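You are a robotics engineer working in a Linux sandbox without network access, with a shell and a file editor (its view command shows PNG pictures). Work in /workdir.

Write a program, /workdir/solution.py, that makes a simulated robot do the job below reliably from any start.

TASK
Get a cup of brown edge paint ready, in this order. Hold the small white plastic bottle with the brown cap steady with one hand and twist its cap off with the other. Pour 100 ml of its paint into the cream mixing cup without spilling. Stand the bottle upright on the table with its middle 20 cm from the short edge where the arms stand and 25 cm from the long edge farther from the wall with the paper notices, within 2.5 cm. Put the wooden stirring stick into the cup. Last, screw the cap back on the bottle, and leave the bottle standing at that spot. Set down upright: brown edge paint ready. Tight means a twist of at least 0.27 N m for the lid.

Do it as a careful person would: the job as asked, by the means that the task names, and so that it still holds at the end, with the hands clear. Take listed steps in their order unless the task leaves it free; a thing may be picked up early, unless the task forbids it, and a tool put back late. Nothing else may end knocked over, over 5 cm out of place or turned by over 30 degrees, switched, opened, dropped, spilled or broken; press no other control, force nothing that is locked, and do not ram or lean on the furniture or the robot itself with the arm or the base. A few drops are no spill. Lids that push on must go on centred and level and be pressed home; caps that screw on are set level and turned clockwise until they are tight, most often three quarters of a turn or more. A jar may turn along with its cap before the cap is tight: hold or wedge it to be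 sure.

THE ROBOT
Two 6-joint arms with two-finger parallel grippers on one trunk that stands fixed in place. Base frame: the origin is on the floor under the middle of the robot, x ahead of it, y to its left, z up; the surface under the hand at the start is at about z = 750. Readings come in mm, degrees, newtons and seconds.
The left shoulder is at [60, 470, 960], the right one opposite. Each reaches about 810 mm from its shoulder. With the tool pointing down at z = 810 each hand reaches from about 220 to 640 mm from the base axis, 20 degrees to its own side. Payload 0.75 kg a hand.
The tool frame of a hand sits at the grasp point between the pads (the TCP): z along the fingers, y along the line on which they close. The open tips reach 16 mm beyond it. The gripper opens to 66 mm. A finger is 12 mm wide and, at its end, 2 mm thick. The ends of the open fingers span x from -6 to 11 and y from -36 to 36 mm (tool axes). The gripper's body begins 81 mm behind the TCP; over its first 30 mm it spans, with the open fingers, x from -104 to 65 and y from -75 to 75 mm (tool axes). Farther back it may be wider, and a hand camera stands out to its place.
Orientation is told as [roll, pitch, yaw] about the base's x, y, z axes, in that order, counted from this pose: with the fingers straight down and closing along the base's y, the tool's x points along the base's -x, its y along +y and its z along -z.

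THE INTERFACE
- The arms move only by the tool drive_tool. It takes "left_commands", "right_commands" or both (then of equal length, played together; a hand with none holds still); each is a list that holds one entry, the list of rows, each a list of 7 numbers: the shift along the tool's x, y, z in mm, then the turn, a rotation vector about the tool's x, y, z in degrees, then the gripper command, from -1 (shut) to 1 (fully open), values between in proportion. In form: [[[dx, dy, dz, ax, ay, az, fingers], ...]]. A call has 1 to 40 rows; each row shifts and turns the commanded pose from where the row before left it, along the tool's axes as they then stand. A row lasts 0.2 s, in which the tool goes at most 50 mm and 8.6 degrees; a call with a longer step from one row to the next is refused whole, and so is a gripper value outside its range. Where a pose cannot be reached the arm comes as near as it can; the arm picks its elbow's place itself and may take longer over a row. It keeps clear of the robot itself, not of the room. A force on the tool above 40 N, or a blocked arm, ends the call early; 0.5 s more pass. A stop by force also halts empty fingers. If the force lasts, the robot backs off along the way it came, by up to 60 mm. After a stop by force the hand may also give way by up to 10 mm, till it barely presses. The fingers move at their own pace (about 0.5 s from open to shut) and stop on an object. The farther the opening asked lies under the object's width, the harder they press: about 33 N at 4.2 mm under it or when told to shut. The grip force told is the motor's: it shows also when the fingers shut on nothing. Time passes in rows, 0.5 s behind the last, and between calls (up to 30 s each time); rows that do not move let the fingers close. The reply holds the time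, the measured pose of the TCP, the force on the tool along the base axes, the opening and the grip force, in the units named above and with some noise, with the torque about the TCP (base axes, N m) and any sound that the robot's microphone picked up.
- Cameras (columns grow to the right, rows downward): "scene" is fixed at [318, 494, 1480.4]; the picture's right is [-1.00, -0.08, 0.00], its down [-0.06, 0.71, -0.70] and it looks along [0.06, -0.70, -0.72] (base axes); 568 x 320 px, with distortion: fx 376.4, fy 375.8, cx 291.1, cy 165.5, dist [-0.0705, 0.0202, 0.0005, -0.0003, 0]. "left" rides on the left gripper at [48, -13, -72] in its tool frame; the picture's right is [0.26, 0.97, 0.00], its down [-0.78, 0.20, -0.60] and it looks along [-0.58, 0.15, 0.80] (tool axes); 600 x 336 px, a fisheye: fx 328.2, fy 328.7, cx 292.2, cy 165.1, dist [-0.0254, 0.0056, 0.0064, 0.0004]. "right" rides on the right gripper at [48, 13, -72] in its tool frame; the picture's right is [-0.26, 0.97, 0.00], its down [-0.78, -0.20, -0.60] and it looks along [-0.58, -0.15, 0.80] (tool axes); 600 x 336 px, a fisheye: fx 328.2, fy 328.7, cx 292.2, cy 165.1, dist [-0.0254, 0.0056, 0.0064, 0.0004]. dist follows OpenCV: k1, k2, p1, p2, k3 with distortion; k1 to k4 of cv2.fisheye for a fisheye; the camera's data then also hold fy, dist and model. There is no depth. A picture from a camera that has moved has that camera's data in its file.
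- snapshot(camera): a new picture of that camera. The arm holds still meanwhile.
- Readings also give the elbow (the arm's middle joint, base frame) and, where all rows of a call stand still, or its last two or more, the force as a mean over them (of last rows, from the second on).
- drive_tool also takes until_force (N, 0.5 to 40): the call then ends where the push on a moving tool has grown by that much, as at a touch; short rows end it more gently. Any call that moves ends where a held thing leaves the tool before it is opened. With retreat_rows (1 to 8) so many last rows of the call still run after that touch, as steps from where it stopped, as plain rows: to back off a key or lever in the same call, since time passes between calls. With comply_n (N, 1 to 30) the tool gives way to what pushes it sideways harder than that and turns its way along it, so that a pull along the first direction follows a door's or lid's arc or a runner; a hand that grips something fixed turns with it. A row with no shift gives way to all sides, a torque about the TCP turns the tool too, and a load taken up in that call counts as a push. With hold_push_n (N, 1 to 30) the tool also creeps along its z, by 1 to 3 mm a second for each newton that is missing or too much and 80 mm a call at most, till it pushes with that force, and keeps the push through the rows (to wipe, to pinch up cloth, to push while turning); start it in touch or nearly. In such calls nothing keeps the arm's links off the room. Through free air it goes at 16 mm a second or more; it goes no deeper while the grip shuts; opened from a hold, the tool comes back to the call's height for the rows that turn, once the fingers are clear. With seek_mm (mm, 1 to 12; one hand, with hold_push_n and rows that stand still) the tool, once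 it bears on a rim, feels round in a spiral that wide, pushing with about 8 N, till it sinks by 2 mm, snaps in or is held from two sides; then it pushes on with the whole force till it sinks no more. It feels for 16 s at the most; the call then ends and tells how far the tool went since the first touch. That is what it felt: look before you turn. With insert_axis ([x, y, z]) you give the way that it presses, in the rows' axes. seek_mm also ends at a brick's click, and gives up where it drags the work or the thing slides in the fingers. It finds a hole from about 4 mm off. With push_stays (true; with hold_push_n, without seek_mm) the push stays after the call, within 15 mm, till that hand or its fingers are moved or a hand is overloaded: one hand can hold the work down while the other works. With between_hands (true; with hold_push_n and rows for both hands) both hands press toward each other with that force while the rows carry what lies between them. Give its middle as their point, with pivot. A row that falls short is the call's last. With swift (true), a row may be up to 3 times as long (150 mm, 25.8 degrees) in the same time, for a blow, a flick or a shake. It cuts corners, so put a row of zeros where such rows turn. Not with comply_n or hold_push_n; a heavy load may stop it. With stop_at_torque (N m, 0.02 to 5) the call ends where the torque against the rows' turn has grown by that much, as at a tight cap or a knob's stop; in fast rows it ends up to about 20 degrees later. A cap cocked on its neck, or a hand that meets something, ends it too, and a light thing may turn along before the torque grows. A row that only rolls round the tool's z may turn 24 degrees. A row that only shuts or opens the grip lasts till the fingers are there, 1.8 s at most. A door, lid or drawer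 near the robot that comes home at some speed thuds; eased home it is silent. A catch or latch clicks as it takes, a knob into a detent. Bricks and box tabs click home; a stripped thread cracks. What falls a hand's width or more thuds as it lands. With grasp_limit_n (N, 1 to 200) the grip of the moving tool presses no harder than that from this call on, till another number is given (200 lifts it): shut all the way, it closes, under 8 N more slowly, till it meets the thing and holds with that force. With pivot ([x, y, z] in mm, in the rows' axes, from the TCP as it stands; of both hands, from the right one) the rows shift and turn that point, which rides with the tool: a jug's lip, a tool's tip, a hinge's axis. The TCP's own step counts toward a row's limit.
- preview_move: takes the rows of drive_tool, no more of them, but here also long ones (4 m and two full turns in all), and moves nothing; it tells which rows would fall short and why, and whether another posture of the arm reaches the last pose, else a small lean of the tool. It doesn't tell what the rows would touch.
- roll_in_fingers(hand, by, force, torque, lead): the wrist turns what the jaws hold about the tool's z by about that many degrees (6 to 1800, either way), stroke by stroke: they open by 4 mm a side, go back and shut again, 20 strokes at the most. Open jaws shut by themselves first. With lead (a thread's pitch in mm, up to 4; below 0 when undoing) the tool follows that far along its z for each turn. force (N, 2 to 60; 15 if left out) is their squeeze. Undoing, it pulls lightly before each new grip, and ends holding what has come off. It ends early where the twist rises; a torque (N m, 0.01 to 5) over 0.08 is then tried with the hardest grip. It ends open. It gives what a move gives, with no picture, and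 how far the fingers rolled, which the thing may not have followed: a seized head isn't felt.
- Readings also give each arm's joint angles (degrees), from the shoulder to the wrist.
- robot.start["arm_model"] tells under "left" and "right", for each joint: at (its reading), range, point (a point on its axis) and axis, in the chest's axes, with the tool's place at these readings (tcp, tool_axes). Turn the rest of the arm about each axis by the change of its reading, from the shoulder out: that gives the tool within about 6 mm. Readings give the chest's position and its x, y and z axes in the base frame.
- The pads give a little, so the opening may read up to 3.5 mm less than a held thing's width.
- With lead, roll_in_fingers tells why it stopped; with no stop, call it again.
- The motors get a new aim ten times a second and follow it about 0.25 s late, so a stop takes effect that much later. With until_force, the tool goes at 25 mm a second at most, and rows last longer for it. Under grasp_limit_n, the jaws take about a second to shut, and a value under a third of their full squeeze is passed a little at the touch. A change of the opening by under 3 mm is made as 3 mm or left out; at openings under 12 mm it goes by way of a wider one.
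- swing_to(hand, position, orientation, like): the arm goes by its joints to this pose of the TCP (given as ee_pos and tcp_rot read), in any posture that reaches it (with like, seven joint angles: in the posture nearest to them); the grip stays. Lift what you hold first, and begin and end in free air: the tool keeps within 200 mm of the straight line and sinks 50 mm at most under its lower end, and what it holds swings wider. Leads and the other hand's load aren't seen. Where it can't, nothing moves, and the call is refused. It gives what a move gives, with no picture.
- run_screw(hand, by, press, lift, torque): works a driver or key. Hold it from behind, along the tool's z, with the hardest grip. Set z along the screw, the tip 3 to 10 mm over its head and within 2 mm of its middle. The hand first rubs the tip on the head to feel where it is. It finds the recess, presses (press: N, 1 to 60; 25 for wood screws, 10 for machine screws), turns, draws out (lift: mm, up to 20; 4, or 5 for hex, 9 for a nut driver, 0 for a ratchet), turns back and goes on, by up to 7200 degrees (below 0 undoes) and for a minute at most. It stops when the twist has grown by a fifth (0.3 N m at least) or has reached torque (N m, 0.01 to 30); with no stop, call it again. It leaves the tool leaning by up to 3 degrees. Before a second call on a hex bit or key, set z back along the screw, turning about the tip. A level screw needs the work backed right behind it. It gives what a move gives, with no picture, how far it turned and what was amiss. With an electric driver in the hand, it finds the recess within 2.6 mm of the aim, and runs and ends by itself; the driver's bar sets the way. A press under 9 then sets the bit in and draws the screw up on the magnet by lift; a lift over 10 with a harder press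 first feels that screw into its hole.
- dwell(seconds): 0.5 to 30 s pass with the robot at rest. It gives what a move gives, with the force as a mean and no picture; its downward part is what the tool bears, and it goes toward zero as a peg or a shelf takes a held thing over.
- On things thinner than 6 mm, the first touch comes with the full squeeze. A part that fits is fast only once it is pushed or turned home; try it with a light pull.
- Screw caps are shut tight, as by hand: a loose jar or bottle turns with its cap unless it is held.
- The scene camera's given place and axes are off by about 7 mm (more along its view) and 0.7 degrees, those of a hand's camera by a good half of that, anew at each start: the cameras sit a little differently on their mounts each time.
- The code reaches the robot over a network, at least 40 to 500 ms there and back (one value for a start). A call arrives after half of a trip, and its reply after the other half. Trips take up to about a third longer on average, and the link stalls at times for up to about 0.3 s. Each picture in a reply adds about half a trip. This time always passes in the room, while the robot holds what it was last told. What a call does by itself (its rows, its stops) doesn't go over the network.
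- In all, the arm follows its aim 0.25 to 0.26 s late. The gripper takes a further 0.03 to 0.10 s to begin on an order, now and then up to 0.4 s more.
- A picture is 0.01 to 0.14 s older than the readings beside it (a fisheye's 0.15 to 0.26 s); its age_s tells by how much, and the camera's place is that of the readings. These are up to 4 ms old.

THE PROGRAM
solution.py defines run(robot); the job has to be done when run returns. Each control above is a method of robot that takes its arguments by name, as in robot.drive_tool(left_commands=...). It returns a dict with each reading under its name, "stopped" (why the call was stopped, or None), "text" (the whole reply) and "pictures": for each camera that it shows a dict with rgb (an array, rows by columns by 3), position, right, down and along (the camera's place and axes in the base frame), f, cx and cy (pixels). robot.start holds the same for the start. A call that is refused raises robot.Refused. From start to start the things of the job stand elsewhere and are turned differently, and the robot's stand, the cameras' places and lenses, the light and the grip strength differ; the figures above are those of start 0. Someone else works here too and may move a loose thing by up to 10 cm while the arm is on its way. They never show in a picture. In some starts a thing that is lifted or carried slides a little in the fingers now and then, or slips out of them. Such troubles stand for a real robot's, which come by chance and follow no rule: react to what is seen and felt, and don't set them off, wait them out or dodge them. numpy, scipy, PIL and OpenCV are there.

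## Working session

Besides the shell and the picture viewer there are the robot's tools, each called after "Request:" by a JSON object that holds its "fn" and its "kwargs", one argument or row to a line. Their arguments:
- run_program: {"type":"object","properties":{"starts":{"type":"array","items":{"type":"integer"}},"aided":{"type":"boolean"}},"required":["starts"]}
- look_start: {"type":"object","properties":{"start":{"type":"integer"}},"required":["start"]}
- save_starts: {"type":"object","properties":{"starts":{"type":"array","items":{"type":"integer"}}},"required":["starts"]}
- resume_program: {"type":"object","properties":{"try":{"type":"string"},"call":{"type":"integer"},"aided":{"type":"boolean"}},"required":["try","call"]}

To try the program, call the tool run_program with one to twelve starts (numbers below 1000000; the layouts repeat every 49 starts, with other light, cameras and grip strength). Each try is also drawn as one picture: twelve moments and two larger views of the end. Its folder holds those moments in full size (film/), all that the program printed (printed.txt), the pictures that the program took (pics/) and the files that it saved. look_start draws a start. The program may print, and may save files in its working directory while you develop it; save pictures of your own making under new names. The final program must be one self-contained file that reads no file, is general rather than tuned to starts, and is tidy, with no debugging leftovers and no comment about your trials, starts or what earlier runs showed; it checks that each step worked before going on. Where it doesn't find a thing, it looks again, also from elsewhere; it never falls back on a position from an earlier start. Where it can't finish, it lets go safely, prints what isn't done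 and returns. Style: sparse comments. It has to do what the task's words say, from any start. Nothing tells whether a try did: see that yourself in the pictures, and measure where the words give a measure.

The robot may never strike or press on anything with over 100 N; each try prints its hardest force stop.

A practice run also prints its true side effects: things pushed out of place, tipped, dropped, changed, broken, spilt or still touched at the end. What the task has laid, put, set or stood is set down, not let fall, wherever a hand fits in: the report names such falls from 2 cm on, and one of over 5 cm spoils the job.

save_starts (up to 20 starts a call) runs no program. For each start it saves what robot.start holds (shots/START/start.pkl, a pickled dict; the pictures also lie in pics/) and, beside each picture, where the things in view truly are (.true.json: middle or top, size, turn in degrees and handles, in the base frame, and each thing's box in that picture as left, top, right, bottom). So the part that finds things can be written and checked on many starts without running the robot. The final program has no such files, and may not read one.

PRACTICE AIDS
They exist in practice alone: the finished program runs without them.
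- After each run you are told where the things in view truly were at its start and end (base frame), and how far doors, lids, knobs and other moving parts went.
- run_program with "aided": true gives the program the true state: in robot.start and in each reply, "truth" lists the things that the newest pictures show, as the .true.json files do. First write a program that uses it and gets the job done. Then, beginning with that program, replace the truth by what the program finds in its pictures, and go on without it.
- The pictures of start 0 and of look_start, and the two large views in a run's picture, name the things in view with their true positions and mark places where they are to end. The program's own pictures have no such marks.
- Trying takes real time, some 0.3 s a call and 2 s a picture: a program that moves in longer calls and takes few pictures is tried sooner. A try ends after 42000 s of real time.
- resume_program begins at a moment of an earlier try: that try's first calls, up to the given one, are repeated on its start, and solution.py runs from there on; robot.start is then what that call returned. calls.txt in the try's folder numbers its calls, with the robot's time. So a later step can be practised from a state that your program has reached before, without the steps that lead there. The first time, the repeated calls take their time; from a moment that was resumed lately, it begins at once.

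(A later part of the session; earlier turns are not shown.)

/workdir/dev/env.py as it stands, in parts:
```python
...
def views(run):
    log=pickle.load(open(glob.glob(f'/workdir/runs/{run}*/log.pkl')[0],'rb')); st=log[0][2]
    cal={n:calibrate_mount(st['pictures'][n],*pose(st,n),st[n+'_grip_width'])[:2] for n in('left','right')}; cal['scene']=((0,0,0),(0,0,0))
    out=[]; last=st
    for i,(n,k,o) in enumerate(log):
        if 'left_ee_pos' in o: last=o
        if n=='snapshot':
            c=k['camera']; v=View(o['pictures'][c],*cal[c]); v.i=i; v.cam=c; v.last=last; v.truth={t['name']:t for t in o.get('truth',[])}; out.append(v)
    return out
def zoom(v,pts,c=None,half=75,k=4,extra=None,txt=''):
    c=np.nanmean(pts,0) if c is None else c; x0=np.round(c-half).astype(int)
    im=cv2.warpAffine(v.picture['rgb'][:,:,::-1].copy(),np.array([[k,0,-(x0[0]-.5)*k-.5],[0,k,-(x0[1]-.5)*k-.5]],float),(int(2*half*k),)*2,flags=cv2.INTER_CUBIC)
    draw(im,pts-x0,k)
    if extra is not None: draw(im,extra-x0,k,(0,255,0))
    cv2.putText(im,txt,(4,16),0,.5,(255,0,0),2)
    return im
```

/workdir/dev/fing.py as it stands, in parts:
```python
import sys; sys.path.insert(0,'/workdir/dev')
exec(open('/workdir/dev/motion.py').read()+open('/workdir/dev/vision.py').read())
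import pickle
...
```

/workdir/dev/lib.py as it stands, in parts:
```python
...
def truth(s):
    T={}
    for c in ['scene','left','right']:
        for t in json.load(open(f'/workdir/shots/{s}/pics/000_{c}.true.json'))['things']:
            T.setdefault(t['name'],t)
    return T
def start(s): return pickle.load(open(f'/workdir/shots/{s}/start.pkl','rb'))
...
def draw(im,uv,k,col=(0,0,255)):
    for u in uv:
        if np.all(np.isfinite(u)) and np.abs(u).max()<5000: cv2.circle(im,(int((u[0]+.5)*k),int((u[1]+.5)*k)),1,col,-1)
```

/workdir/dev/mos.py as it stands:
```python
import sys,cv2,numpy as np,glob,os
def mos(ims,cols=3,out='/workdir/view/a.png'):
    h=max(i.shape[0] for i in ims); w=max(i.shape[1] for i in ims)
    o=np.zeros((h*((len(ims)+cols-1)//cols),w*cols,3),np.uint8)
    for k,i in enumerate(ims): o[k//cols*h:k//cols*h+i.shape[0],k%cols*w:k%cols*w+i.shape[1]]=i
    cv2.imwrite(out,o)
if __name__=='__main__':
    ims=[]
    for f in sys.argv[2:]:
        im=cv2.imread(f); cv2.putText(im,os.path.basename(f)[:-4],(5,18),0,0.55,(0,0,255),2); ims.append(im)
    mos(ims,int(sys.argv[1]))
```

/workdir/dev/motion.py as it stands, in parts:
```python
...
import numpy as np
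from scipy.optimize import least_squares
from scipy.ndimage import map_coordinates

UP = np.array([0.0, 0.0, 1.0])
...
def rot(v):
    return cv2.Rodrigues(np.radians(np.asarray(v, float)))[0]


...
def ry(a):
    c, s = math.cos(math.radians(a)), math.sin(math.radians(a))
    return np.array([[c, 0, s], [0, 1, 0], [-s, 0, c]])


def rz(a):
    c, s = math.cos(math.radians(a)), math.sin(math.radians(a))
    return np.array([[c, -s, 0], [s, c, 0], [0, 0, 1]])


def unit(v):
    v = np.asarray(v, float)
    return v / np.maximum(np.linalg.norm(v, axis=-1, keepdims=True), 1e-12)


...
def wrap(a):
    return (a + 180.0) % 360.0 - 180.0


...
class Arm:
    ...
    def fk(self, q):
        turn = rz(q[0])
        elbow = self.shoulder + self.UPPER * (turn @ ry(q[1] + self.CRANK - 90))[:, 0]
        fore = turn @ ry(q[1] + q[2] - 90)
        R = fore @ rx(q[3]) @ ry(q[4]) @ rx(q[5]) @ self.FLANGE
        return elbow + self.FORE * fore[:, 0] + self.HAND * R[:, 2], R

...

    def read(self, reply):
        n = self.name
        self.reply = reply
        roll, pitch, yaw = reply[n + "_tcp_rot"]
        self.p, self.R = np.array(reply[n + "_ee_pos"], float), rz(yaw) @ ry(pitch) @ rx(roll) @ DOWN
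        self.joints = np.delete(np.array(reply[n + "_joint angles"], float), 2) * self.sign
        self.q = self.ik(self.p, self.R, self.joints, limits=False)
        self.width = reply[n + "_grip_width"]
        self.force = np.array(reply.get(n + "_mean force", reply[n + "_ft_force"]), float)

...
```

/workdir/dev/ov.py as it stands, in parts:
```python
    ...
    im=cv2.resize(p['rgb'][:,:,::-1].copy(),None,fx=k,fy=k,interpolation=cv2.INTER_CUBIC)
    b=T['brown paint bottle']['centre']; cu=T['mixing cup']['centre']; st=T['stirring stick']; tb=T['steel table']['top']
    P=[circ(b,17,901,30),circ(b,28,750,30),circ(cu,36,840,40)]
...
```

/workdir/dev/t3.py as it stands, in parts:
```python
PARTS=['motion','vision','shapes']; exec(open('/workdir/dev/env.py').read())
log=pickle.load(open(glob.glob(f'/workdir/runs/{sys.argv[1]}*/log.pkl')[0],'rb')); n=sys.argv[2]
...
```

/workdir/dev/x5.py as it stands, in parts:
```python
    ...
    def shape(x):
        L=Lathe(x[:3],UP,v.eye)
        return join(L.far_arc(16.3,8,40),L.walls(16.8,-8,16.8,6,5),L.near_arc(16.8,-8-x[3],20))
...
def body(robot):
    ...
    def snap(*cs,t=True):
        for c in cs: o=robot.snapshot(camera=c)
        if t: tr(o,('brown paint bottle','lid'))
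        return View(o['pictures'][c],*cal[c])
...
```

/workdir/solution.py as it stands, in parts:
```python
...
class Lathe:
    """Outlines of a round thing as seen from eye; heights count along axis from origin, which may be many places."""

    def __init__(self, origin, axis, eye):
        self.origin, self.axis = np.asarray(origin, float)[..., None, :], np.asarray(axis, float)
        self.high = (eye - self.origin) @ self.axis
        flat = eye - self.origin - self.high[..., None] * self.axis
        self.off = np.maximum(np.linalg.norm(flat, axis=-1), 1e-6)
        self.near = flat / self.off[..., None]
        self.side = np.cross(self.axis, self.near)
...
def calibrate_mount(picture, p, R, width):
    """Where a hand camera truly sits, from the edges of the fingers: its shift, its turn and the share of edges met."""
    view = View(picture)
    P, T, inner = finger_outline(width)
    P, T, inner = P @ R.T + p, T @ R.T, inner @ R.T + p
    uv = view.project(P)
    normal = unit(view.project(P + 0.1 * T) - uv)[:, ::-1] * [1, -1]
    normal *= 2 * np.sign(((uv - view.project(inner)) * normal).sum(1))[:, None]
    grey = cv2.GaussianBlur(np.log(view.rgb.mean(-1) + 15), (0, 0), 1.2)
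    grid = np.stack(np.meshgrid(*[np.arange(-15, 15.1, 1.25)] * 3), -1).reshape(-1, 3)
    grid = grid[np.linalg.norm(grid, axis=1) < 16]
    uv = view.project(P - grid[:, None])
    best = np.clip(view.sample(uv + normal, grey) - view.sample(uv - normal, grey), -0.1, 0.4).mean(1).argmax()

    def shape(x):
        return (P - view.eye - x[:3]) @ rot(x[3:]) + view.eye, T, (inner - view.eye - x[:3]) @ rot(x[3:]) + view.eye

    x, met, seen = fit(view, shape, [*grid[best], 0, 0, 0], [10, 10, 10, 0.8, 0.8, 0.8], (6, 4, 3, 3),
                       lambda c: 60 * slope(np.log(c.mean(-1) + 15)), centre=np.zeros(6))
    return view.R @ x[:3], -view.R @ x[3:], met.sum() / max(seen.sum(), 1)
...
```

View /workdir/view/a.png

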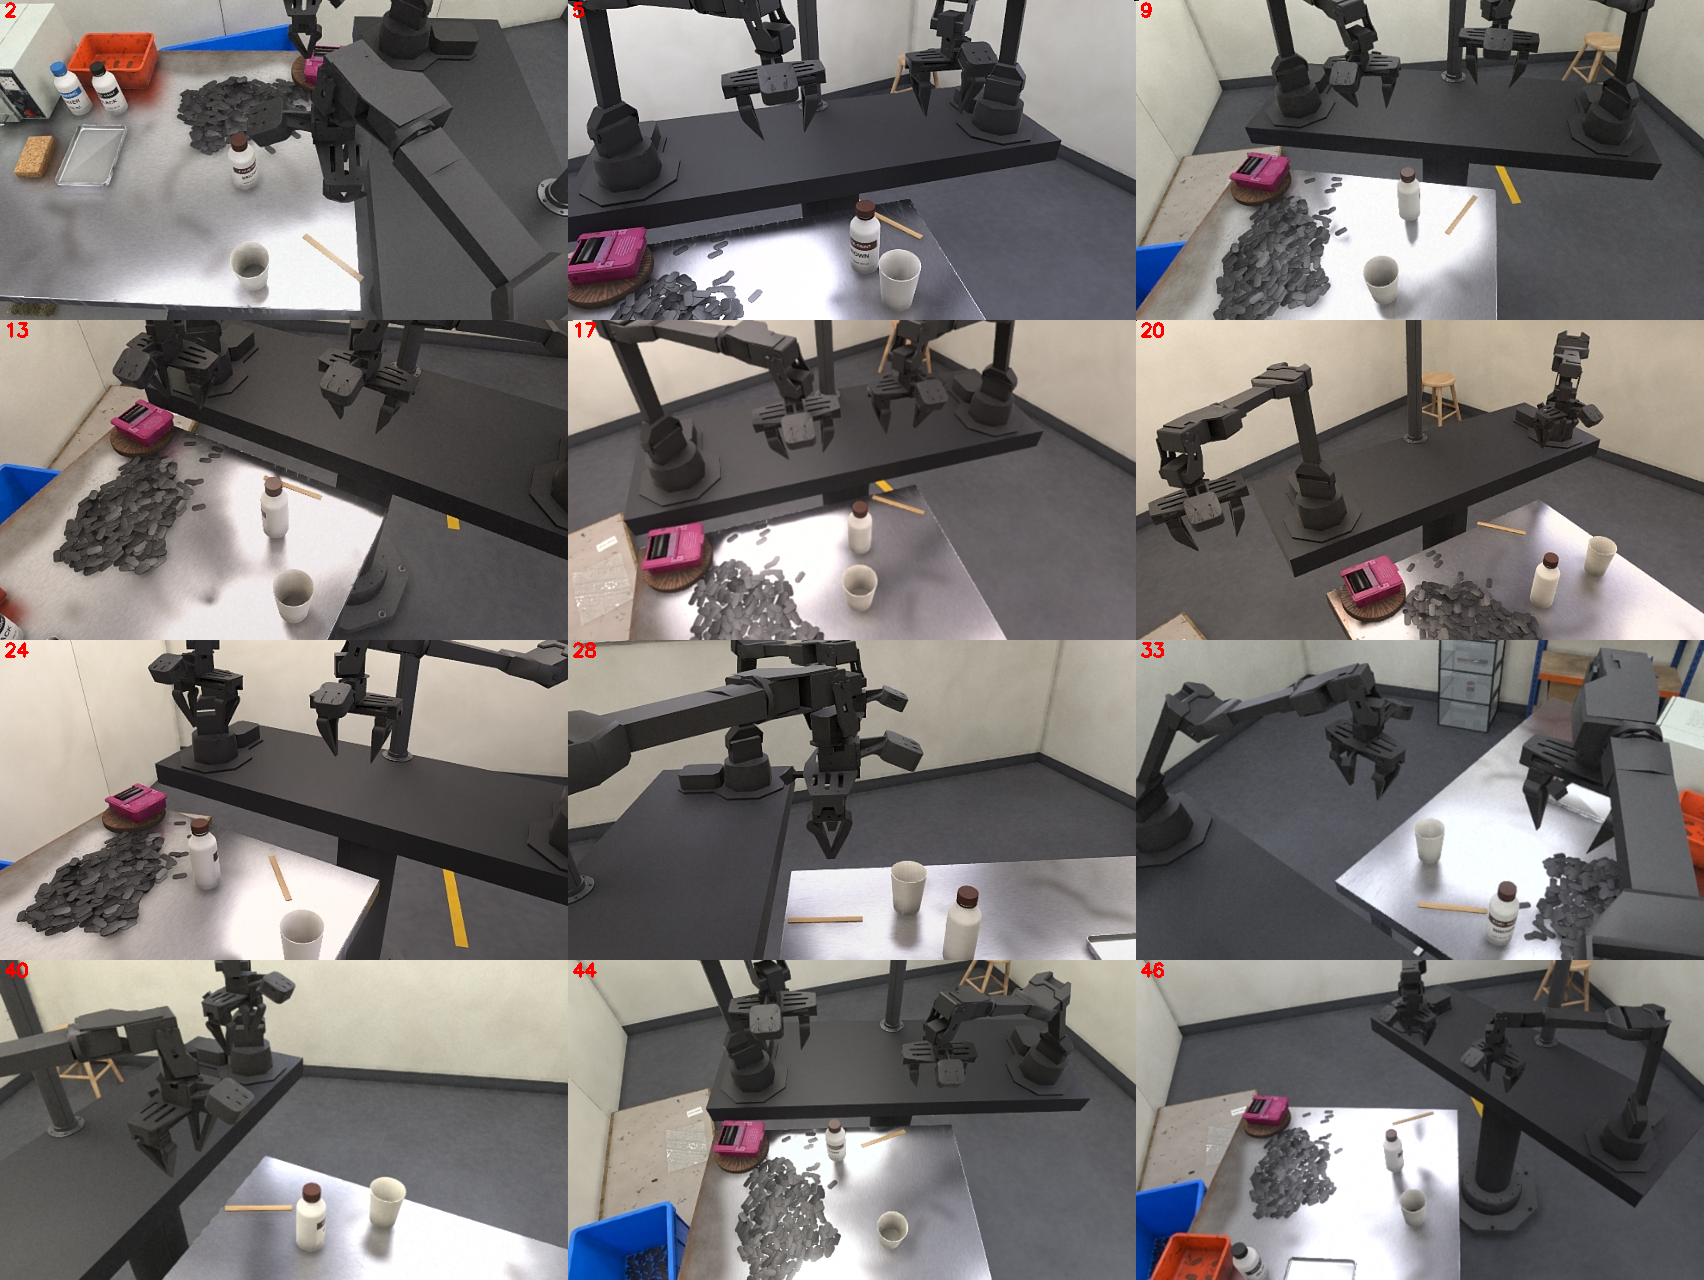

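```bash
cd /workdir && mkdir -p dev/old && cp dev/vision.py dev/shapes.py dev/old/ && cat > dev/vision.py <<'E'


class View:
    """A picture with its camera model and the distance of whatever hides part of it."""

    def __init__(self, picture, shift=(0, 0, 0), turn=(0, 0, 0)):
        self.rgb = picture["rgb"].astype(np.float32)
        self.size = np.array(self.rgb.shape[1::-1])
        u, _, vt = np.linalg.svd([picture["right"], picture["down"], picture["along"]])
        self.R = rot(turn) @ u @ vt
        self.eye = np.array(picture["position"], float) + np.asarray(shift, float) @ u @ vt
        self.f, self.c = np.array([picture["f"], picture["fy"]]), np.array([picture["cx"], picture["cy"]])
        self.dist, self.fisheye = np.array(picture["dist"], float), picture["model"] == "fisheye"
        self.depth = np.full(self.rgb.shape[:2], 1e4, np.float32)

    def bend(self, t):
        k, s = self.dist, t * t
        if self.fisheye:
            return t * (1 + s * (k[0] + s * (k[1] + s * (k[2] + s * k[3]))))
        return t * (1 + s * (k[0] + s * (k[1] + s * k[4])))

    def project(self, P):
        q = (np.asarray(P, float) - self.eye) @ self.R.T
        r = np.maximum(np.hypot(q[..., 0], q[..., 1]), 1e-9)
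        t = np.minimum(np.arctan2(r, q[..., 2]), 1.5 if self.fisheye else 0.95)
        return q[..., :2] * (self.bend(t if self.fisheye else np.tan(t)) / r)[..., None] * self.f + self.c

    def sample(self, uv, image=None, how=cv2.INTER_LINEAR):
        image = self.rgb if image is None else image
        flat = np.asarray(uv, np.float32).reshape(-1, 2)
        places = np.resize(flat, (len(flat) // 1000 + 1, 1000, 2))
        out = cv2.remap(image, places, None, how, borderMode=cv2.BORDER_REPLICATE)
        return out.reshape(-1, *image.shape[2:])[:len(flat)].reshape(*np.shape(uv)[:-1], *image.shape[2:])

    def sees(self, P, uv=None):
        uv = self.project(P) if uv is None else uv
        free = self.sample(uv, self.depth, cv2.INTER_NEAREST) > np.linalg.norm(P - self.eye, axis=-1)
        return free & ((uv > 2) & (uv < self.size - 3)).all(-1)

    def hide_hull(self, P, distance=0.0):
        cover = np.zeros(self.depth.shape, np.uint8)
        cv2.fillConvexPoly(cover, cv2.convexHull(np.round(self.project(P)).astype(np.int32)), 1)
        self.depth[(cover > 0) & (self.depth > distance)] = distance

    def hide_balls(self, balls):
        turn = np.linspace(0, 2 * np.pi, 12, endpoint=False)[:, None]
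        for ball in balls:
            ray = ball[:3] - self.eye
            if ray @ self.R[2] > ball[3]:
                a, b = across(unit(ray))
                self.hide_hull(ball[:3] + ball[3] * (np.cos(turn) * a + np.sin(turn) * b), np.linalg.norm(ray))

    def colour(self, P):
        """The median colour at those points that are in sight."""
        seen = self.sees(P)
        return np.median(self.sample(self.project(P))[seen], 0) + 8 if seen.any() else np.full(3, np.nan)

    def grain(self, blur):
        """The direction of the edges, as cosine and sine of twice the gradient's angle."""
        r, g, b = np.moveaxis(np.log(cv2.GaussianBlur(self.rgb, (0, 0), blur) + 20), -1, 0)
        gy, gx = np.gradient(np.stack([(r + g + b) / 3, 1.5 * (r - b), r + b - 2 * g]), axis=(1, 2))
        xx, yy, xy = (gx * gx).sum(0), (gy * gy).sum(0), (gx * gy).sum(0)
        return (np.stack([xx - yy, 2 * xy], -1) / (xx + yy + (0.018 / blur) ** 2)[..., None]).astype(np.float32)


def across(axis):
    a = unit(np.cross(axis, [1.0, 0, 0] if abs(axis[0]) < 0.8 else [0, 1.0, 0]))
    return a, np.cross(axis, a)


def lean(axis, x):
    a, b = across(axis)
    return unit(axis + math.radians(x[0]) * a + math.radians(x[1]) * b)


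def grid(centre, half, step):
    axes = [np.arange(-(h // s), h // s + 1) * s for h, s in zip(half, np.broadcast_to(step, 3))]
    return np.asarray(centre, float) + np.stack(np.meshgrid(*axes), -1).reshape(-1, 3)


# An outline is (points, tangents, points just inside, kinds); a kind tells what the edge looks like.
DARK_IN, LIGHT_IN, ANY, LIGHT_LINE, DARK_LINE = range(5)


def join(*outlines):
    return tuple(np.concatenate(parts, -2) for parts in zip(*outlines))


def segment(a, b, inward, n, kind):
    P = np.linspace(a, b, n)
    return P, np.tile(unit(P[-1] - P[0]), (n, 1)), P + inward, np.full((n, 1), kind)


def contrast(profile, kinds):
    """How well each step of the colour profiles across an outline looks like its kind of edge."""
    profile = profile + 20
    grey = profile.mean(-1)
    level = grey.mean(1, keepdims=True)
    rise = (grey[:, 5:-1] - grey[:, 1:-5]) / level
    tint = profile / grey[..., None]
    tint = np.linalg.norm(tint[:, 5:-1] - tint[:, 1:-5], axis=-1)
    line = (grey[:, 3:-3] - (grey[:, 6:] + grey[:, :-6]) / 2) / level
    return 100 * np.choose(kinds, [rise, -rise, np.hypot(rise, 2.5 * tint), line, -line])


def fit(view, outline, x, sigma, reaches, centre=None, floor=3.0):
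    """Fit outline(x) to the picture's edges. Gives x and, by point, whether it met an edge and whether it is in sight."""
    x = np.array(x, float)
    centre, sigma = x.copy() if centre is None else np.array(centre, float), np.asarray(sigma, float)
    for reach in reaches:
        P, T, inner, kinds = outline(x)
        uv = view.project(P)
        normal = unit(view.project(P + 0.1 * T) - uv)[:, ::-1] * [1, -1]
        normal *= np.where(((uv - view.project(inner)) * normal).sum(1) < 0, -1, 1)[:, None]
        steps = np.arange(-reach - 3, reach + 3.1, 0.5)
        strength = contrast(view.sample(uv[:, None] + normal[:, None] * steps[:, None]), kinds)
        steps = steps[3:-3]
        k = 3 + np.argmax((strength * np.exp(-0.5 * (steps / reach) ** 2))[:, 3:-3], 1)
        i = np.arange(len(k))
        for _ in range(2):
            k = k + (strength[i, k + 1] > strength[i, k]) - (strength[i, k - 1] > strength[i, k]).astype(int)
        a, b, c = strength[i, k - 1], strength[i, k], strength[i, k + 1]
        found = steps[k] + 0.25 * np.clip((c - a) / np.maximum(2 * b - a - c, 1e-6), -1, 1)
        seen = view.sees(P, uv) & view.sees(P, uv + normal * found[:, None])
        valid = seen & (b > floor)
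        J = np.stack([((view.project(outline(x + 0.02 * e)[0]) - uv) * normal).sum(1) / 0.02 for e in np.eye(len(x))], 1)
        step = np.zeros(len(x))
        for spread in np.geomspace(max(reach / 2, 0.7), max(reach / 6, 0.6), 6):
            w = 4 * valid * np.clip(b / (3 * floor), 0, 1) / (1 + ((found - J @ step) / spread) ** 2) ** 2
            step = np.linalg.solve(J.T * w @ J + np.diag(sigma**-2.0), J.T * w @ found + (centre - x) / sigma**2)
        x += step
    return x, valid & (np.abs(found - J @ step) < 1.0), seen


def search(view, outline, places, step, count):
    """The few places, well apart, at which the outline runs most nearly along the picture's edges."""
    uv = view.project(places)
    places = places[((uv > -60) & (uv < view.size + 60)).all(1)]
    if not len(places):
        return []
    pixels = step * view.f[0] / np.median(np.linalg.norm(places - view.eye, axis=1))
    grain, scores = view.grain(max(0.8, pixels / 2.5)), []
    for i in range(0, len(places), 2000):
        P, T = outline(places[i:i + 2000])[:2]
        uv = view.project(P)
        u, v = np.moveaxis(unit(view.project(P + 0.3 * T) - uv), -1, 0)
        edges, seen = view.sample(uv, grain), view.sees(P, uv)
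        agree = edges[..., 0] * (v * v - u * u) - edges[..., 1] * 2 * u * v
        scores.append((agree * seen).sum(1) / (0.5 * seen.sum(1) + 0.5 * seen.shape[1]))
    scores, best = np.concatenate(scores), []
    while len(best) < count and scores.max() > 0.1:
        best.append(places[scores.argmax()])
        scores[np.linalg.norm(places - best[-1], axis=1) < 3.1 * step] = 0
    return best
E
cat > dev/shapes.py <<'E'


class Lathe:
    """Outlines of a round thing as seen from eye; heights count along axis from origin, which may be many places."""

    def __init__(self, origin, axis, eye):
        self.origin, self.axis = np.asarray(origin, float)[..., None, :], np.asarray(axis, float)
        self.high = (eye - self.origin) @ self.axis
        flat = eye - self.origin - self.high[..., None] * self.axis
        self.off = np.maximum(np.linalg.norm(flat, axis=-1), 1e-6)
        self.near = flat / self.off[..., None]
        self.side = np.cross(self.axis, self.near)

    def spoke(self, angle):
        return np.cos(angle)[..., None] * self.near + np.sin(angle)[..., None] * self.side

    def limb(self, r, h, flare=0.0):
        return np.arccos(np.clip((r + flare * (self.high - h)) / self.off, -0.995, 0.995))

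    def arc(self, r, h, first, last, n, kind=ANY):
        angle = first + (last - first) * (np.arange(n) + 0.5) / n
        middle, spoke = self.origin + h * self.axis, self.spoke(angle)
        P = middle + r * spoke
        return P, self.spoke(angle + np.pi / 2), P - 0.05 * r * spoke, np.full((*P.shape[:-1], 1), kind)

    def near_arc(self, r, h, n, kind=ANY, share=1.0):
        return self.arc(r, h, -share * self.limb(r, h), share * self.limb(r, h), n, kind)

    def far_arc(self, r, h, n, kind=ANY):
        return self.arc(r, h, self.limb(r, h), 2 * np.pi - self.limb(r, h), n, kind)

    def walls(self, r0, h0, r1, h1, n, kind=ANY):
        flare = (r1 - r0) / (h1 - h0)
        spoke = self.spoke(self.limb(r0, h0, flare) * np.repeat([1, -1], n))
        t = np.tile((np.arange(n) + 0.5) / n, 2)[:, None]
        middle = self.origin + (h0 + t * (h1 - h0)) * self.axis
        P = middle + (r0 + t * (r1 - r0)) * spoke
        return P, self.axis + flare * spoke, middle, np.full((*P.shape[:-1], 1), kind)


# The bottle's heights count from its mouth, the cup's from its rim, the cap's from its middle.
TABLE, BOTTLE, CUP = 750.0, 148.0, 90.0
CAP_SEAT = -5.0


def cap_outline(lathe, h=0.0):
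    if np.median(lathe.high) < h + 8:
        return join(lathe.walls(16.5, h - 7, 16.5, h + 5, 6), lathe.near_arc(16.0, h + 8, 14))
    return join(lathe.far_arc(16.1, h + 7.8, 26), lathe.walls(16.5, h - 8, 16.5, h + 6, 4))


def ring_outline(lathe, fine):
    if not fine:
        return lathe.near_arc(15.8, -17.6, 16, DARK_LINE, 0.9)
    up = 1 if np.median(lathe.high) > -17.6 else -1
    return join(lathe.near_arc(16.4, -17.6 - 0.6 * up, 24, DARK_IN), lathe.near_arc(14.0, -17.6 + 0.9 * up, 24, LIGHT_IN, 0.9))


def body_outline(lathe):
    parts = [lathe.walls(28, -146, 28, -47, 12), lathe.walls(27.4, -42, 15.4, -22, 5)]
    if np.median(lathe.high) > 30 + np.median(lathe.off):
        parts[1] = lathe.arc(27.6, -44, lathe.limb(28, -44), lathe.limb(28, -44) + 0.7, 5)
        parts.append(lathe.arc(27.6, -44, -lathe.limb(28, -44), -lathe.limb(28, -44) - 0.7, 5))
    if np.median(lathe.high) > -100:
        parts.append(lathe.near_arc(27.5, -148, 8))
    return join(*parts)


def bottle_outline(mouth, axis, eye, capped):
    lathe = Lathe(mouth, axis, eye)
    high, off = np.median(lathe.high), np.median(lathe.off)
    close = math.hypot(high, off) < 170
    if capped:
        edge = lathe.near_arc(16.4, -18.2, 14, DARK_IN, 0.9)
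        return join(cap_outline(lathe, CAP_SEAT), edge, body_outline(lathe))
    if high > 0.3 * off:
        neck = join(lathe.near_arc(13.0, 0, 16, DARK_IN), lathe.far_arc(13.7, 0, 12), lathe.walls(14, -15, 14, -1, 3))
    else:
        neck = join(lathe.walls(14, -15, 14, -1, 5), lathe.near_arc(14, 0, 10))
    return join(ring_outline(lathe, close and abs(high) > 0.4 * off), neck, body_outline(lathe))


def cup_outline(rim, axis, eye):
    lathe = Lathe(rim, axis, eye)
    return join(lathe.far_arc(35.0, 0, 30), lathe.near_arc(33.5, 0, 20, DARK_IN, 0.9),
                lathe.walls(28, -90, 35, 0, 10), lathe.near_arc(28, -90, 12))


def stick_outline(x, z=TABLE + 3.5):
    along, side = rz(x[2])[:, 0], rz(x[2])[:, 1]
    middle = np.array([x[0], x[1], z])
    return join(*[segment(middle + s * 7 * side - 66 * along, middle + s * 7 * side + 66 * along, -s * side, 16, ANY) for s in (1, -1)],
                *[segment(middle + s * 75 * along - 3 * side, middle + s * 75 * along + 3 * side, -s * along, 4, ANY) for s in (1, -1)])


def table_outline(x):
    corner, along, left = np.array([x[0], x[1], TABLE]), rz(x[2])[:, 0], rz(x[2])[:, 1]
    return join(segment(corner + 15 * along, corner + 750 * along, -left, 90, LIGHT_IN),
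                segment(corner - 15 * left, corner - 600 * left, along, 80, LIGHT_IN))


FINGER_EDGES = (((6.5, 0.2, 16.4), (-0.4, 0.2, 16.5), 8), ((-2.5, 0.47, 13.9), (-19.84, 5.18, -35), 20),
                ((8.77, 3.31, 14), (15.65, 17.78, -20), 20))
FINGER = np.array([(-2, 0, 17), (8, 0, 17), (9, 4, 17), (-21, 4.5, -35), (17, 19, -20), (22, 30, -50), (-30, 30, -55), (-30, 7, -55)])


def calibrate_mount(picture, p, R, width):
    """Where a hand camera truly sits, from the edges of the fingers: its shift, its turn and the share of edges met."""
    view = View(picture)
    P, T, inner, kinds = join(*[segment(np.add(a, [0, width / 2, 0]) * [1, s, 1], np.add(b, [0, width / 2, 0]) * [1, s, 1], 0, n, DARK_IN)
                                for s in (1, -1) for a, b, n in FINGER_EDGES])
    inner = np.sign(P * [0, 1, 0]) * (width / 2 + 3) + [3, 0, 0]
    P, T, inner = P @ R.T + p, T @ R.T, inner @ R.T + p
    uv = view.project(P)
    normal = unit(view.project(P + 0.1 * T) - uv)[:, ::-1] * [1, -1]
    normal *= 2 * np.sign(((uv - view.project(inner)) * normal).sum(1))[:, None]
    grey = cv2.GaussianBlur(np.log(view.rgb.mean(-1) + 15), (0, 0), 1.2)
    shifts = grid(0, [15] * 3, 1.25)
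    shifts = shifts[np.linalg.norm(shifts, axis=1) < 16]
    uv = view.project(P - shifts[:, None])
    best = np.clip(view.sample(uv + normal, grey) - view.sample(uv - normal, grey), -0.1, 0.4).mean(1).argmax()

    def outline(x):
        return (P - view.eye - x[:3]) @ rot(x[3:]) + view.eye, T, (inner - view.eye - x[:3]) @ rot(x[3:]) + view.eye, kinds

    x, met, seen = fit(view, outline, [*shifts[best], 0, 0, 0], [8, 8, 8, 0.5, 0.5, 0.5], (6, 4, 3, 3), np.zeros(6), 8.0)
    return view.R @ x[:3], -view.R @ x[3:], met.sum() / max(seen.sum(), 1)


def find_round(view, outline, places, step, axis, check, tilt=2.5, count=5):
    """The place and axis at which a round thing's outline fits best, or None."""
    best, most = None, 0.5
    free = np.ptp(places[:, 2]) / 2 + (4.0 if view.fisheye else 0.3)
    for place in search(view, lambda P: outline(P, axis, view.eye), places, step, count):
        pixels = step * view.f[0] / np.linalg.norm(place - view.eye)
        x, met, seen = fit(view, lambda x: outline(x[:3], lean(axis, x[3:]), view.eye), [*place, 0, 0],
                           [20, 20, free, *[tilt if view.fisheye else 0.5] * 2], (max(3, round(1.5 * pixels)), 3, 2, 2))
        share = met.sum() / (0.7 * seen.sum() + 0.3 * len(seen))
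        if share > most and check(Lathe(x[:3], lean(axis, x[3:]), view.eye)):
            best, most = (x[:3], lean(axis, x[3:])), share
    find_round.share = most
    return best


def is_brown(colour, white):
    r, g, b = colour / white
    return bool(g < 0.7 and r > 1.13 * g and r > 1.15 * b and g > 0.8 * b)


def find_bottle(view, places, step, capped, axis=UP, tilt=2.5):
    def check(lathe):
        white = view.colour(lathe.near_arc(21, -32, 9, share=0.7)[0])
        if capped:
            return is_brown(view.colour(lathe.near_arc(16.5, CAP_SEAT + 2, 9, share=0.7)[0]), white)
        return not view.colour(lathe.near_arc(15.8, -17.6, 9, share=0.7)[0]).mean() > 0.93 * white.mean()

    return find_round(view, lambda P, a, eye: bottle_outline(P, a, eye, capped), places, step, axis, check, tilt)


def find_cup(view, places, step):
    def check(lathe):
        wall = view.colour(lathe.far_arc(32, -10, 12)[0])
        return bool(wall.mean() > 0.3 * np.percentile(view.rgb, 95) and wall.max() < 1.6 * wall.min())

    return find_round(view, cup_outline, places, step, UP, check)


def plan_view(view, centre, half, step, z):
    """The picture laid flat at height z, with rows along y and columns along x, and which of it is in sight."""
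    x, y = np.meshgrid(*[np.arange(c - half, c + half + 0.1, step) for c in centre[:2]])
    P = np.stack([x, y, np.full(x.shape, z)], -1)
    return P, view.sample(view.project(P)), view.sees(P)


def find_stick(view, centre, half, allowed):
    """The stick's middle and heading, as x, y and degrees, or None."""
    P, rgb, seen = plan_view(view, centre, half, 2.0, TABLE + 3)
    warm = np.log((rgb[..., 0] + 15) / (rgb[..., 2] + 15))
    ground = cv2.medianBlur(np.clip(128 + 100 * warm, 0, 255).astype(np.uint8), 25) / 100.0 - 1.28
    warm = (np.clip(warm - ground, 0, 0.3) * seen * (rgb[..., 1] > 0.55 * rgb[..., 0])).astype(np.float32)
    u, v = np.meshgrid(*[np.arange(-50, 51) * 2.0] * 2)
    candidates = []
    for heading in range(0, 180, 4):
        a, b = np.abs(np.tensordot(rz(heading)[:2, :2].T, [u, v], 1))
        core, around = (a < 74) & (b < 5.5), (a < 98) & (b < 20) & ((a > 79) | (b > 11))
        score = cv2.filter2D(warm, -1, (core / core.sum() - 1.5 * around / around.sum()).astype(np.float32)) * allowed(P)
        candidates.append((score.max(), *P.reshape(-1, 3)[score.argmax(), :2], heading))
    score, *x = max(candidates)
    x, met, seen = fit(view, stick_outline, x, [6, 6, 3], (5 if view.fisheye else 2, 3, 2))
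    find_stick.share = score, met.sum() / (0.7 * seen.sum() + 0.3 * len(seen))
    return x if score > 0.05 and met.sum() > 0.4 * (0.7 * seen.sum() + 0.3 * len(seen)) else None


def find_table(view, things):
    """The corner between the table's near short edge and its left long edge, as x, y and heading, or None."""
    P, rgb, seen = plan_view(view, [450, 0], 750, 3.0, TABLE)
    light = np.where(seen, np.log(rgb.mean(-1) + 20), np.nan).astype(np.float32)
    middle, candidates = (len(P) - 1) / 2, []
    for heading in np.arange(-60, 60.1, 1.0):
        turned = cv2.warpAffine(light, cv2.getRotationMatrix2D((middle, middle), heading, 1), light.shape, borderValue=np.nan)
        long, short = [np.nan_to_num(np.clip(np.roll(turned, s, a) - np.roll(turned, -s, a), 0, 0.35)) for a, s in ((0, 1), (1, -1))]
        long = cv2.boxFilter(long, -1, (220, 1), anchor=(0, 0), borderType=cv2.BORDER_CONSTANT)
        short = cv2.boxFilter(short, -1, (1, 200), anchor=(0, 199), borderType=cv2.BORDER_CONSTANT)
        spots = (np.array(things) - [450, 0]) @ rz(heading)[:2, :2] / 3 + middle
        score = np.sqrt(np.maximum(long * short, 0))
        score[:max(int(spots[:, 1].max()) + 8, 0)] = score[:, max(int(spots[:, 0].min()) - 8, 0):] = 0
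        row, column = np.unravel_index(score.argmax(), score.shape)
        candidates.append((score.max(), *([450, 0] + rz(heading)[:2, :2] @ [column - middle, row - middle] * 3), heading))
    score, *x = max(candidates)
    x, met, _ = fit(view, table_outline, x, [10, 10, 2], (5 if view.fisheye else 3, 3, 2), floor=6.0)
    find_table.share = score, met[:90].sum(), met[90:].sum()
    return x if min(met[:90].sum(), met[90:].sum()) >= 12 else None
E
cat > dev/body.py <<'E'


def hand_balls(width, side):
    """Balls (x, y, z, radius) that cover a gripper, in its tool frame."""
    finger = [(3, 2, 11, 5.5), (3, 4.5, 1, 8.5), *[(3 + s * x, y, z, r) for s in (1, -1) for x, y, z, r in
                                                    ((5, 8, -12, 9), (10, 12, -26, 11), (16, 17, -44, 14), (14, 19, -62, 14))]]
    return np.array([*[(x, s * (width / 2 + y), z, r) for s in (1, -1) for x, y, z, r in finger],
                     *[(0, y, -87, 23) for y in (-58, -32, 0, 32, 58)], (0, 0, -105, 35), (-85, 0, -108, 33), (-50, 0, -112, 20),
                     (54, -13 * side, -80, 16), (0, 0, -145, 32), (0, 0, -190, 32)], float)


def placed(balls, p, R):
    return np.c_[balls[:, :3] @ R.T + p, balls[:, 3]]


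def chain(a, b, radii):
    return np.c_[np.linspace(a, b, len(radii)), radii]
E
python3 - <<'E'
s=open('/workdir/dev/motion.py').read()
s=s.replace("from scipy.optimize import least_squares\nfrom scipy.ndimage import map_coordinates\n","")
s=s.replace('''    def read(self, reply):''','''    def balls(self, q=None, width=None):
        q = self.q if q is None else q
        p, R = self.fk(q)
        elbow = self.shoulder + self.UPPER * (rz(q[0]) @ ry(q[1] + self.CRANK - 90))[:, 0]
        hand = hand_balls(self.width if width is None else width, np.sign(self.shoulder[1]))
        return np.vstack([placed(hand, p, R), chain(p - self.HAND * R[:, 2], elbow, [32, 38, 42, 32, 28, 28, 32, 42]),
                          chain(elbow, self.shoulder, [42, 40, 36, 36, 36, 45])])

    def read(self, reply):''')
open('/workdir/dev/motion.py','w').write(s)
e=open('/workdir/dev/env.py').read()
e=e.replace("v.picture['rgb'][:,:,::-1].copy()","v.rgb.astype(np.uint8)[:,:,::-1].copy()")
open('/workdir/dev/env.py','w').write(e)
E
cat > dev/t4.py <<'E'
PARTS=['motion','body','vision','shapes']; exec(open('/workdir/dev/env.py').read())
import time
ims=[]
for s in eval(sys.argv[1]):
    st=start(s); T=truth(s)
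    class R_: start=st
    v=View(st['pictures']['scene'])
    for n in('left','right'): v.hide_balls(Arm(R_,n).balls())
    t0=time.time()
    b=find_bottle(v,grid([475,-30,898],[300,360,0],5),5,True); sb=find_round.share
    c=find_cup(v,grid([475,-30,840],[300,360,0],5),5); sc=find_round.share
    tb=find_table(v,[k[0][:2] for k in(b,c) if k] or [[450,-50]])
    if b: v.hide_balls(chain(b[0],b[0]-[0,0,125],[17,22,28,28,28,28]))
    if c: v.hide_balls(chain(c[0]-[0,0,15],c[0]-[0,0,65],[36,33,30]))
    def ok(P):
        if tb is None: return 1
        d=(P[...,:2]-tb[:2])@rz(tb[2])[:2,:2]; return (d[...,0]>0)&(d[...,1]<0)&(d[...,1]>-600)
    k=find_stick(v,[450,-30],380,ok)
    eb=b[0][:2]-T['brown paint bottle']['centre'][:2] if b else None
    out=f"{s} B {eb} {sb:.2f} C {c[0][:2]-T['mixing cup']['centre'][:2]-(eb if b else 0) if c else None} {sc:.2f} S {(k[:2]-T['stirring stick']['centre'][:2]-(eb if b else 0),round(float(wrap(2*(k[2]-T['stirring stick']['yaw']))/2),1)) if k is not None else None} {np.array(find_stick.share)}".replace('array','')
    if tb is not None and 'steel table' in T:
        t=T['steel table']; g=np.array(t['top'])[:2]+rz(t['yaw']+90)[:2,:2]@[-430,130]; g2=tb[:2]+rz(tb[2])[:2,:2]@[200,-250]
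        out+=f" G {g2-g-(eb if b else 0)} {np.array(find_table.share)}"
    else: out+=f' T {tb} {find_table.share}'
    print(out,round(time.time()-t0,1),flush=True)
    im=cv2.resize(v.rgb.astype(np.uint8)[...,::-1].copy(),None,fx=1,fy=1); im[v.depth<1e4]//=2
    if b: draw(im,v.project(bottle_outline(*b,v.eye,True)[0]),1)
    if c: draw(im,v.project(cup_outline(*c,v.eye)[0]),1)
    if k is not None: draw(im,v.project(stick_outline(k)[0]),1)
    if tb is not None: draw(im,v.project(table_outline(tb)[0]),1,(0,255,0))
    cv2.putText(im,str(s),(4,16),0,.6,(0,0,255),2); ims.append(im)
mos(ims[:12],3)
E
(OMP_NUM_THREADS=1 python3 dev/t4.py "range(0,30)" > /tmp/o1 2>&1 &  OMP_NUM_THREADS=1 python3 dev/t4.py "range(30,60)" > /tmp/o2 2>&1; wait); cat /tmp/o1 /tmp/o2
```

```text
0 B [-6.91 -0.68] 0.84 C [0.13 2.11] 0.80 S (([-2.32,  1.64]), 0.5) [0.27 1.  ] G [-30.17   3.17] [ 0.28 88.   66.  ] 2.1
1 B None 0.50 C [-10.71  14.22] 0.83 S (([-12.73,  12.18]), 0.0) [0.27 1.  ] G [-66.15  13.92] [ 0.25 55.   62.  ] 2.0
2 B [ -8.26 -10.64] 0.80 C [-1.99  9.65] 0.87 S (([-7.81, 10.04]), -0.5) [0.22 0.9 ] G [-7.68 10.58] [ 0.22 86.   30.  ] 2.0
3 B None 0.50 C [ 9.38 10.02] 0.90 S (([15.51, 14.05]), 0.0) [0.25 0.9 ] G [-23.54   9.3 ] [ 0.18 29.   63.  ] 2.1
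4 B [8.11 6.73] 0.88 C [1.18 1.51] 0.91 S (([ 3.06, -0.11]), 0.1) [0.17 0.81] G [-31.18   0.75] [ 0.22 58.   41.  ] 1.9
5 B [2.37 5.28] 0.93 C [ 0.46 -0.09] 0.94 S (([22.76, 14.91]), -0.3) [0.21 0.79] G [-49.27  -0.47] [ 0.19 36.   61.  ] 2.0
6 B [ 4.07 -3.5 ] 0.91 C [0.03 0.82] 0.79 S (([-4.09,  5.52]), -0.6) [0.27 0.9 ] G [-46.87   3.38] [ 0.28 81.   59.  ] 2.1
7 B [11.2   3.85] 0.98 C [-1.95 -0.26] 0.95 S (([-29.57,  12.02]), 0.8) [0.18 0.71] G [-49.72  -1.57] [ 0.11 15.   53.  ] 1.9
8 B [ 1.93 -6.1 ] 0.99 C [-3.2  -1.16] 0.99 S (([-0.91, -2.42]), 0.2) [0.29 1.  ] G [-90.79  -3.91] [ 0.22 46.   60.  ] 1.9
9 B [  5.44 -13.06] 0.94 C [2.35 4.  ] 0.96 S (([ 0.77, -0.4 ]), 1.1) [0.27 1.  ] G [3.98 1.81] [ 0.23 43.   75.  ] 2.1
10 B [7.31 3.17] 0.93 C [-3.27  1.87] 0.96 S (([-3.45,  0.95]), 1.2) [0.28 1.  ] G [-41.92  -2.29] [ 0.19 33.   59.  ] 2.0
11 B [ 3.12 10.96] 0.89 C [-2.49 -2.71] 0.96 S (([-0.21, -3.16]), 0.1) [0.29 1.  ] G [-37.58  -5.86] [ 0.16 22.   61.  ] 1.9
12 B [0.81 4.01] 0.97 C [-0.39  0.63] 0.94 S (([-0.48,  1.39]), 0.6) [0.28 1.  ] G [-50.51  -0.41] [ 0.13 16.   62.  ] 1.8
13 B [-3.47 -5.68] 0.97 C [0.79 1.83] 0.91 S (([-1.86, -1.54]), 0.5) [0.19 0.9 ] G [-46.17  -0.9 ] [ 0.2 38.  63. ] 1.9
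14 B [-0.95 -2.34] 0.96 C [-0.06  3.02] 0.78 S (([-0.54,  1.83]), -0.1) [0.29 1.  ] G [1.22 2.15] [ 0.12 17.   52.  ] 1.9
15 B [ 3.6  16.14] 0.90 C [-4.07 -3.08] 0.71 S (([-3.3 , -3.84]), -0.2) [0.29 1.  ] T None (np.float32(0.09330007), np.int64(10), np.int64(48)) 1.7
16 B [ 9.76 -1.69] 0.96 C [-0.57  0.36] 0.96 S (([ 5.16, -3.11]), 0.1) [0.28 1.  ] G [-39.45  -1.96] [ 0.23 49.   60.  ] 2.2
17 B [ 2.37 -6.74] 1.00 C [-2.53  0.79] 0.95 S (([ 4.41, -5.28]), -0.7) [0.21 1.  ] G [-39.68  -4.89] [ 0.22 50.   62.  ] 2.1
18 B [3.88 2.52] 0.86 C [-3.13 -1.94] 0.81 S (([-1.1, -2.3]), -0.2) [0.18 1.  ] G [-53.82  -7.  ] [ 0.21 42.   62.  ] 2.2
19 B [-8.66  0.12] 0.88 C [ 0.93 -0.27] 0.90 S (([1.97, 0.13]), -0.9) [0.27 1.  ] G [-44.92  -2.52] [ 0.23 49.   59.  ] 2.0
20 B [12.67 -5.8 ] 0.97 C [ 0.57 -0.64] 0.98 S (([ 2.23, -0.72]), -0.1) [0.16 0.93] T [172.5  200.95  -0.2 ] (np.float32(0.24830076), np.int64(59), np.int64(58)) 2.0
21 B [-0.27  9.88] 0.99 C [-3.46 -3.76] 0.96 S (([ 0.03, -2.79]), -0.0) [0.27 1.  ] G [-39.43  -4.56] [ 0.26 70.   57.  ] 1.8
22 B [-21.33   3.46] 0.96 C [ 8.7  -0.47] 0.57 S (([3.13, 3.62]), -0.3) [0.27 0.93] G [-109.19    3.65] [ 0.21 46.   60.  ] 2.0
23 B [ -6.81 -21.62] 0.96 C [1.1  6.09] 0.90 S (([-0.66,  2.79]), -0.1) [0.28 0.9 ] G [-89.88   6.37] [ 0.15 17.   66.  ] 1.8
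24 B [22.3  15.99] 0.86 C [-7.09 -9.35] 0.91 S (([-0.76, -5.89]), 0.5) [0.28 0.9 ] G [-93.84 -11.89] [ 0.18 27.   64.  ] 1.9
25 B [-9.84 -0.05] 0.98 C [0.67 1.12] 0.94 S (([-0.18,  1.79]), 0.0) [0.28 1.  ] G [-40.18   1.15] [ 0.16 21.   64.  ] 1.4
26 B None 0.50 C [-18.   11.4] 0.80 S (([-19.3 ,   9.06]), -0.1) [0.26 1.  ] G [-59.62  10.98] [ 0.23 50.   63.  ] 1.5
27 B [ 7.84 -1.43] 0.96 C [ 0.22 -0.82] 0.93 S (([0.96, 0.98]), -1.2) [0.28 1.  ] G [-43.04   1.1 ] [ 0.2 74.  35. ] 1.5
28 B [ 0.14 -7.85] 0.95 C [ 1.93 -0.8 ] 0.96 S (([ 5.94, -2.84]), 0.4) [0.29 0.9 ] G [ 6.95 -4.89] [ 0.21 81.   33.  ] 1.4
29 B [-23.63 -15.06] 0.96 C [14.03  4.91] 0.71 S (([0.29, 5.35]), -0.2) [0.28 0.88] G [-57.96   5.47] [ 0.25 55.   60.  ] 1.5
30 B [-9.45 -7.05] 0.90 C [1.06 3.38] 0.94 S (([-6.88,  2.94]), 0.4) [0.27 0.85] G [-54.56   1.2 ] [ 0.21 40.   58.  ] 2.0
31 B [7.26 1.33] 0.82 C [-0.23  1.57] 0.89 S (([-1.01,  1.92]), 0.2) [0.27 1.  ] G [1.07 1.62] [ 0.23 56.   70.  ] 2.1
32 B [-23.62  -2.75] 0.92 C [8.89 1.05] 0.73 S (([13.06, 12.56]), -1.0) [0.14 0.86] G [-49.27   3.63] [ 0.21 53.   60.  ] 2.2
33 B [ 4.47 -6.16] 0.92 C [4.03 1.68] 0.94 S (([-0.26,  0.56]), -0.9) [0.29 1.  ] G [2.48 1.62] [ 0.26 90.   41.  ] 2.2
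34 B [-14.48  -2.08] 0.93 C [5.03 2.23] 0.96 S (([0.91, 5.68]), -0.5) [0.27 0.88] G [-48.25   3.79] [ 0.19 30.   61.  ] 2.1
35 B [-6.88 -7.13] 0.94 C [0.26 0.94] 0.96 S (([0.27, 0.76]), 0.6) [0.29 1.  ] G [-34.72   0.54] [ 0.19 39.   50.  ] 2.0
36 B [-2.06  3.47] 0.83 C [-0.72 -0.93] 0.87 S (([0.54, 0.77]), 0.7) [0.29 1.  ] T None (np.float32(0.048143074), np.int64(6), np.int64(24)) 1.9
37 B [17.73 -3.74] 0.90 C [-7.28 -2.37] 0.91 S (([ 0.4 , -5.62]), 0.1) [0.28 1.  ] G [-36.51  -8.4 ] [ 0.22 52.   62.  ] 2.1
38 B [-7.83 -0.28] 0.91 C [-1.79  2.34] 0.95 S (([-3.97,  0.76]), 0.5) [0.29 0.93] G [-37.59   0.3 ] [ 0.22 74.   41.  ] 2.0
39 B None 0.50 C [ 14.28 -12.71] 0.99 S (([ 18.51, -12.78]), -0.7) [0.24 1.  ] G [-31.57 -15.51] [ 0.24 54.   58.  ] 1.9
40 B [18.26 -0.01] 0.93 C [0.87 1.7 ] 0.93 S (([ 2.16, -0.44]), -0.0) [0.28 0.88] G [ 3.46 -0.83] [ 0.23 74.   52.  ] 1.9
41 B [-19.88   9.74] 0.99 C [-1.25  1.37] 0.93 S (([-5.48,  2.99]), -0.5) [0.21 0.93] G [-43.89   4.84] [ 0.25 84.   33.  ] 2.0
42 B [-0.47 -2.  ] 0.87 C [-1.78  3.82] 0.87 S (([-3.42, -0.79]), 0.8) [0.28 1.  ] G [-46.77   0.25] [ 0.22 64.   41.  ] 2.0
43 B [4.49 8.87] 0.91 C [-0.09  0.46] 0.79 S (([-0.29,  2.51]), 0.1) [0.29 1.  ] G [-79.57   1.9 ] [ 0.31 82.   76.  ] 2.2
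44 B [ 0.15 -4.25] 0.89 C [-0.63  0.56] 0.91 S (([ 1.92, -1.44]), 0.3) [0.26 1.  ] G [-38.01  -2.37] [ 0.23 52.   62.  ] 2.0
45 B [-1.77 -1.79] 0.97 C [-1.1  2.2] 0.98 S (([-0.51,  0.83]), 1.0) [0.25 1.  ] G [-47.92  -1.69] [ 0.23 47.   61.  ] 2.0
46 B None 0.50 C [-11.95  11.64] 0.90 S (([-11.42,  12.18]), 1.3) [0.2 1. ] G [-9.53 12.67] [ 0.33 72.   80.  ] 2.0
47 B [-17.12  -0.58] 0.97 C [2.05 2.24] 0.78 S (([-2.47,  2.89]), -0.0) [0.25 1.  ] G [-49.51   1.31] [ 0.19 31.   67.  ] 1.8
48 B [-17.71   9.75] 0.82 C [2.47 0.15] 0.72 S (([17.75, 18.33]), 1.3) [0.06 0.78] G [-44.62   2.08] [ 0.24 78.   40.  ] 1.8
49 B [18.23  7.34] 0.91 C [-1.38 -2.57] 0.96 S (([ 3.52, -2.11]), -0.5) [0.28 0.97] G [-44.46  -5.52] [ 0.14 19.   60.  ] 1.8
50 B [ -0.93 -12.93] 0.93 C [-1.87 -1.42] 0.96 S (([ 1.04, -2.09]), 0.3) [0.29 1.  ] G [-48.84  -2.35] [ 0.24 65.   59.  ] 1.9
51 B [ 7.54 -0.68] 0.93 C [-2.45 -0.6 ] 0.85 S (([-1.97, -1.08]), 0.5) [0.28 0.97] G [ 0.46 -1.41] [ 0.21 52.   67.  ] 1.8
52 B [1.22 0.02] 0.93 C [0.21 1.05] 0.96 S (([ 1.22, -0.04]), -0.0) [0.28 1.  ] G [-45.57  -1.76] [ 0.18 28.   62.  ] 1.6
53 B [ -4.77 -15.9 ] 0.92 C [ 1.08 -1.21] 0.68 S (([-13.17,  -7.18]), 0.1) [0.25 0.85] G [-39.62  -2.65] [ 0.22 57.   47.  ] 1.5
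54 B [3.85 1.98] 0.94 C [0.4  1.34] 0.93 S (([-0.61, -2.69]), 0.3) [0.29 1.  ] G [0.99 0.48] [ 0.19 77.   29.  ] 1.7
55 B [-0.08  0.63] 0.89 C [ 0.35 -2.03] 0.89 S (([ 3.37, -0.37]), -0.8) [0.28 1.  ] G [ 5.67 -2.35] [ 0.2 82.  27. ] 1.7
56 B [12.16 -4.28] 0.97 C [-0.59  3.77] 0.90 S (([0.08, 1.95]), 1.2) [0.28 0.95] G [-37.93   1.02] [ 0.15 23.   53.  ] 1.4
57 B [-10.62  -7.86] 0.89 C [4.52 5.68] 0.93 S (([1.47, 6.33]), -1.1) [0.26 1.  ] G [-1.66  7.12] [ 0.14 26.   53.  ] 1.5
58 B [  2.47 -15.63] 0.92 C [1.78 0.32] 0.89 S (([1.55, 4.4 ]), 2.1) [0.22 0.82] G [-88.56   4.82] [ 0.31 72.   70.  ] 1.4
59 B [ 13.8  -14.41] 0.92 C [-2.58 -1.62] 0.94 S (([ 1.12, -5.89]), 0.4) [0.21 0.9 ] G [-38.64  -4.68] [ 0.25 80.   56.  ] 1.4
```

```bash
cd /workdir && python3 dev/t4.py "[1,3,26,39,46,8,22,15,36,7,0,20]" > /dev/null
```

```text
(no output)
```

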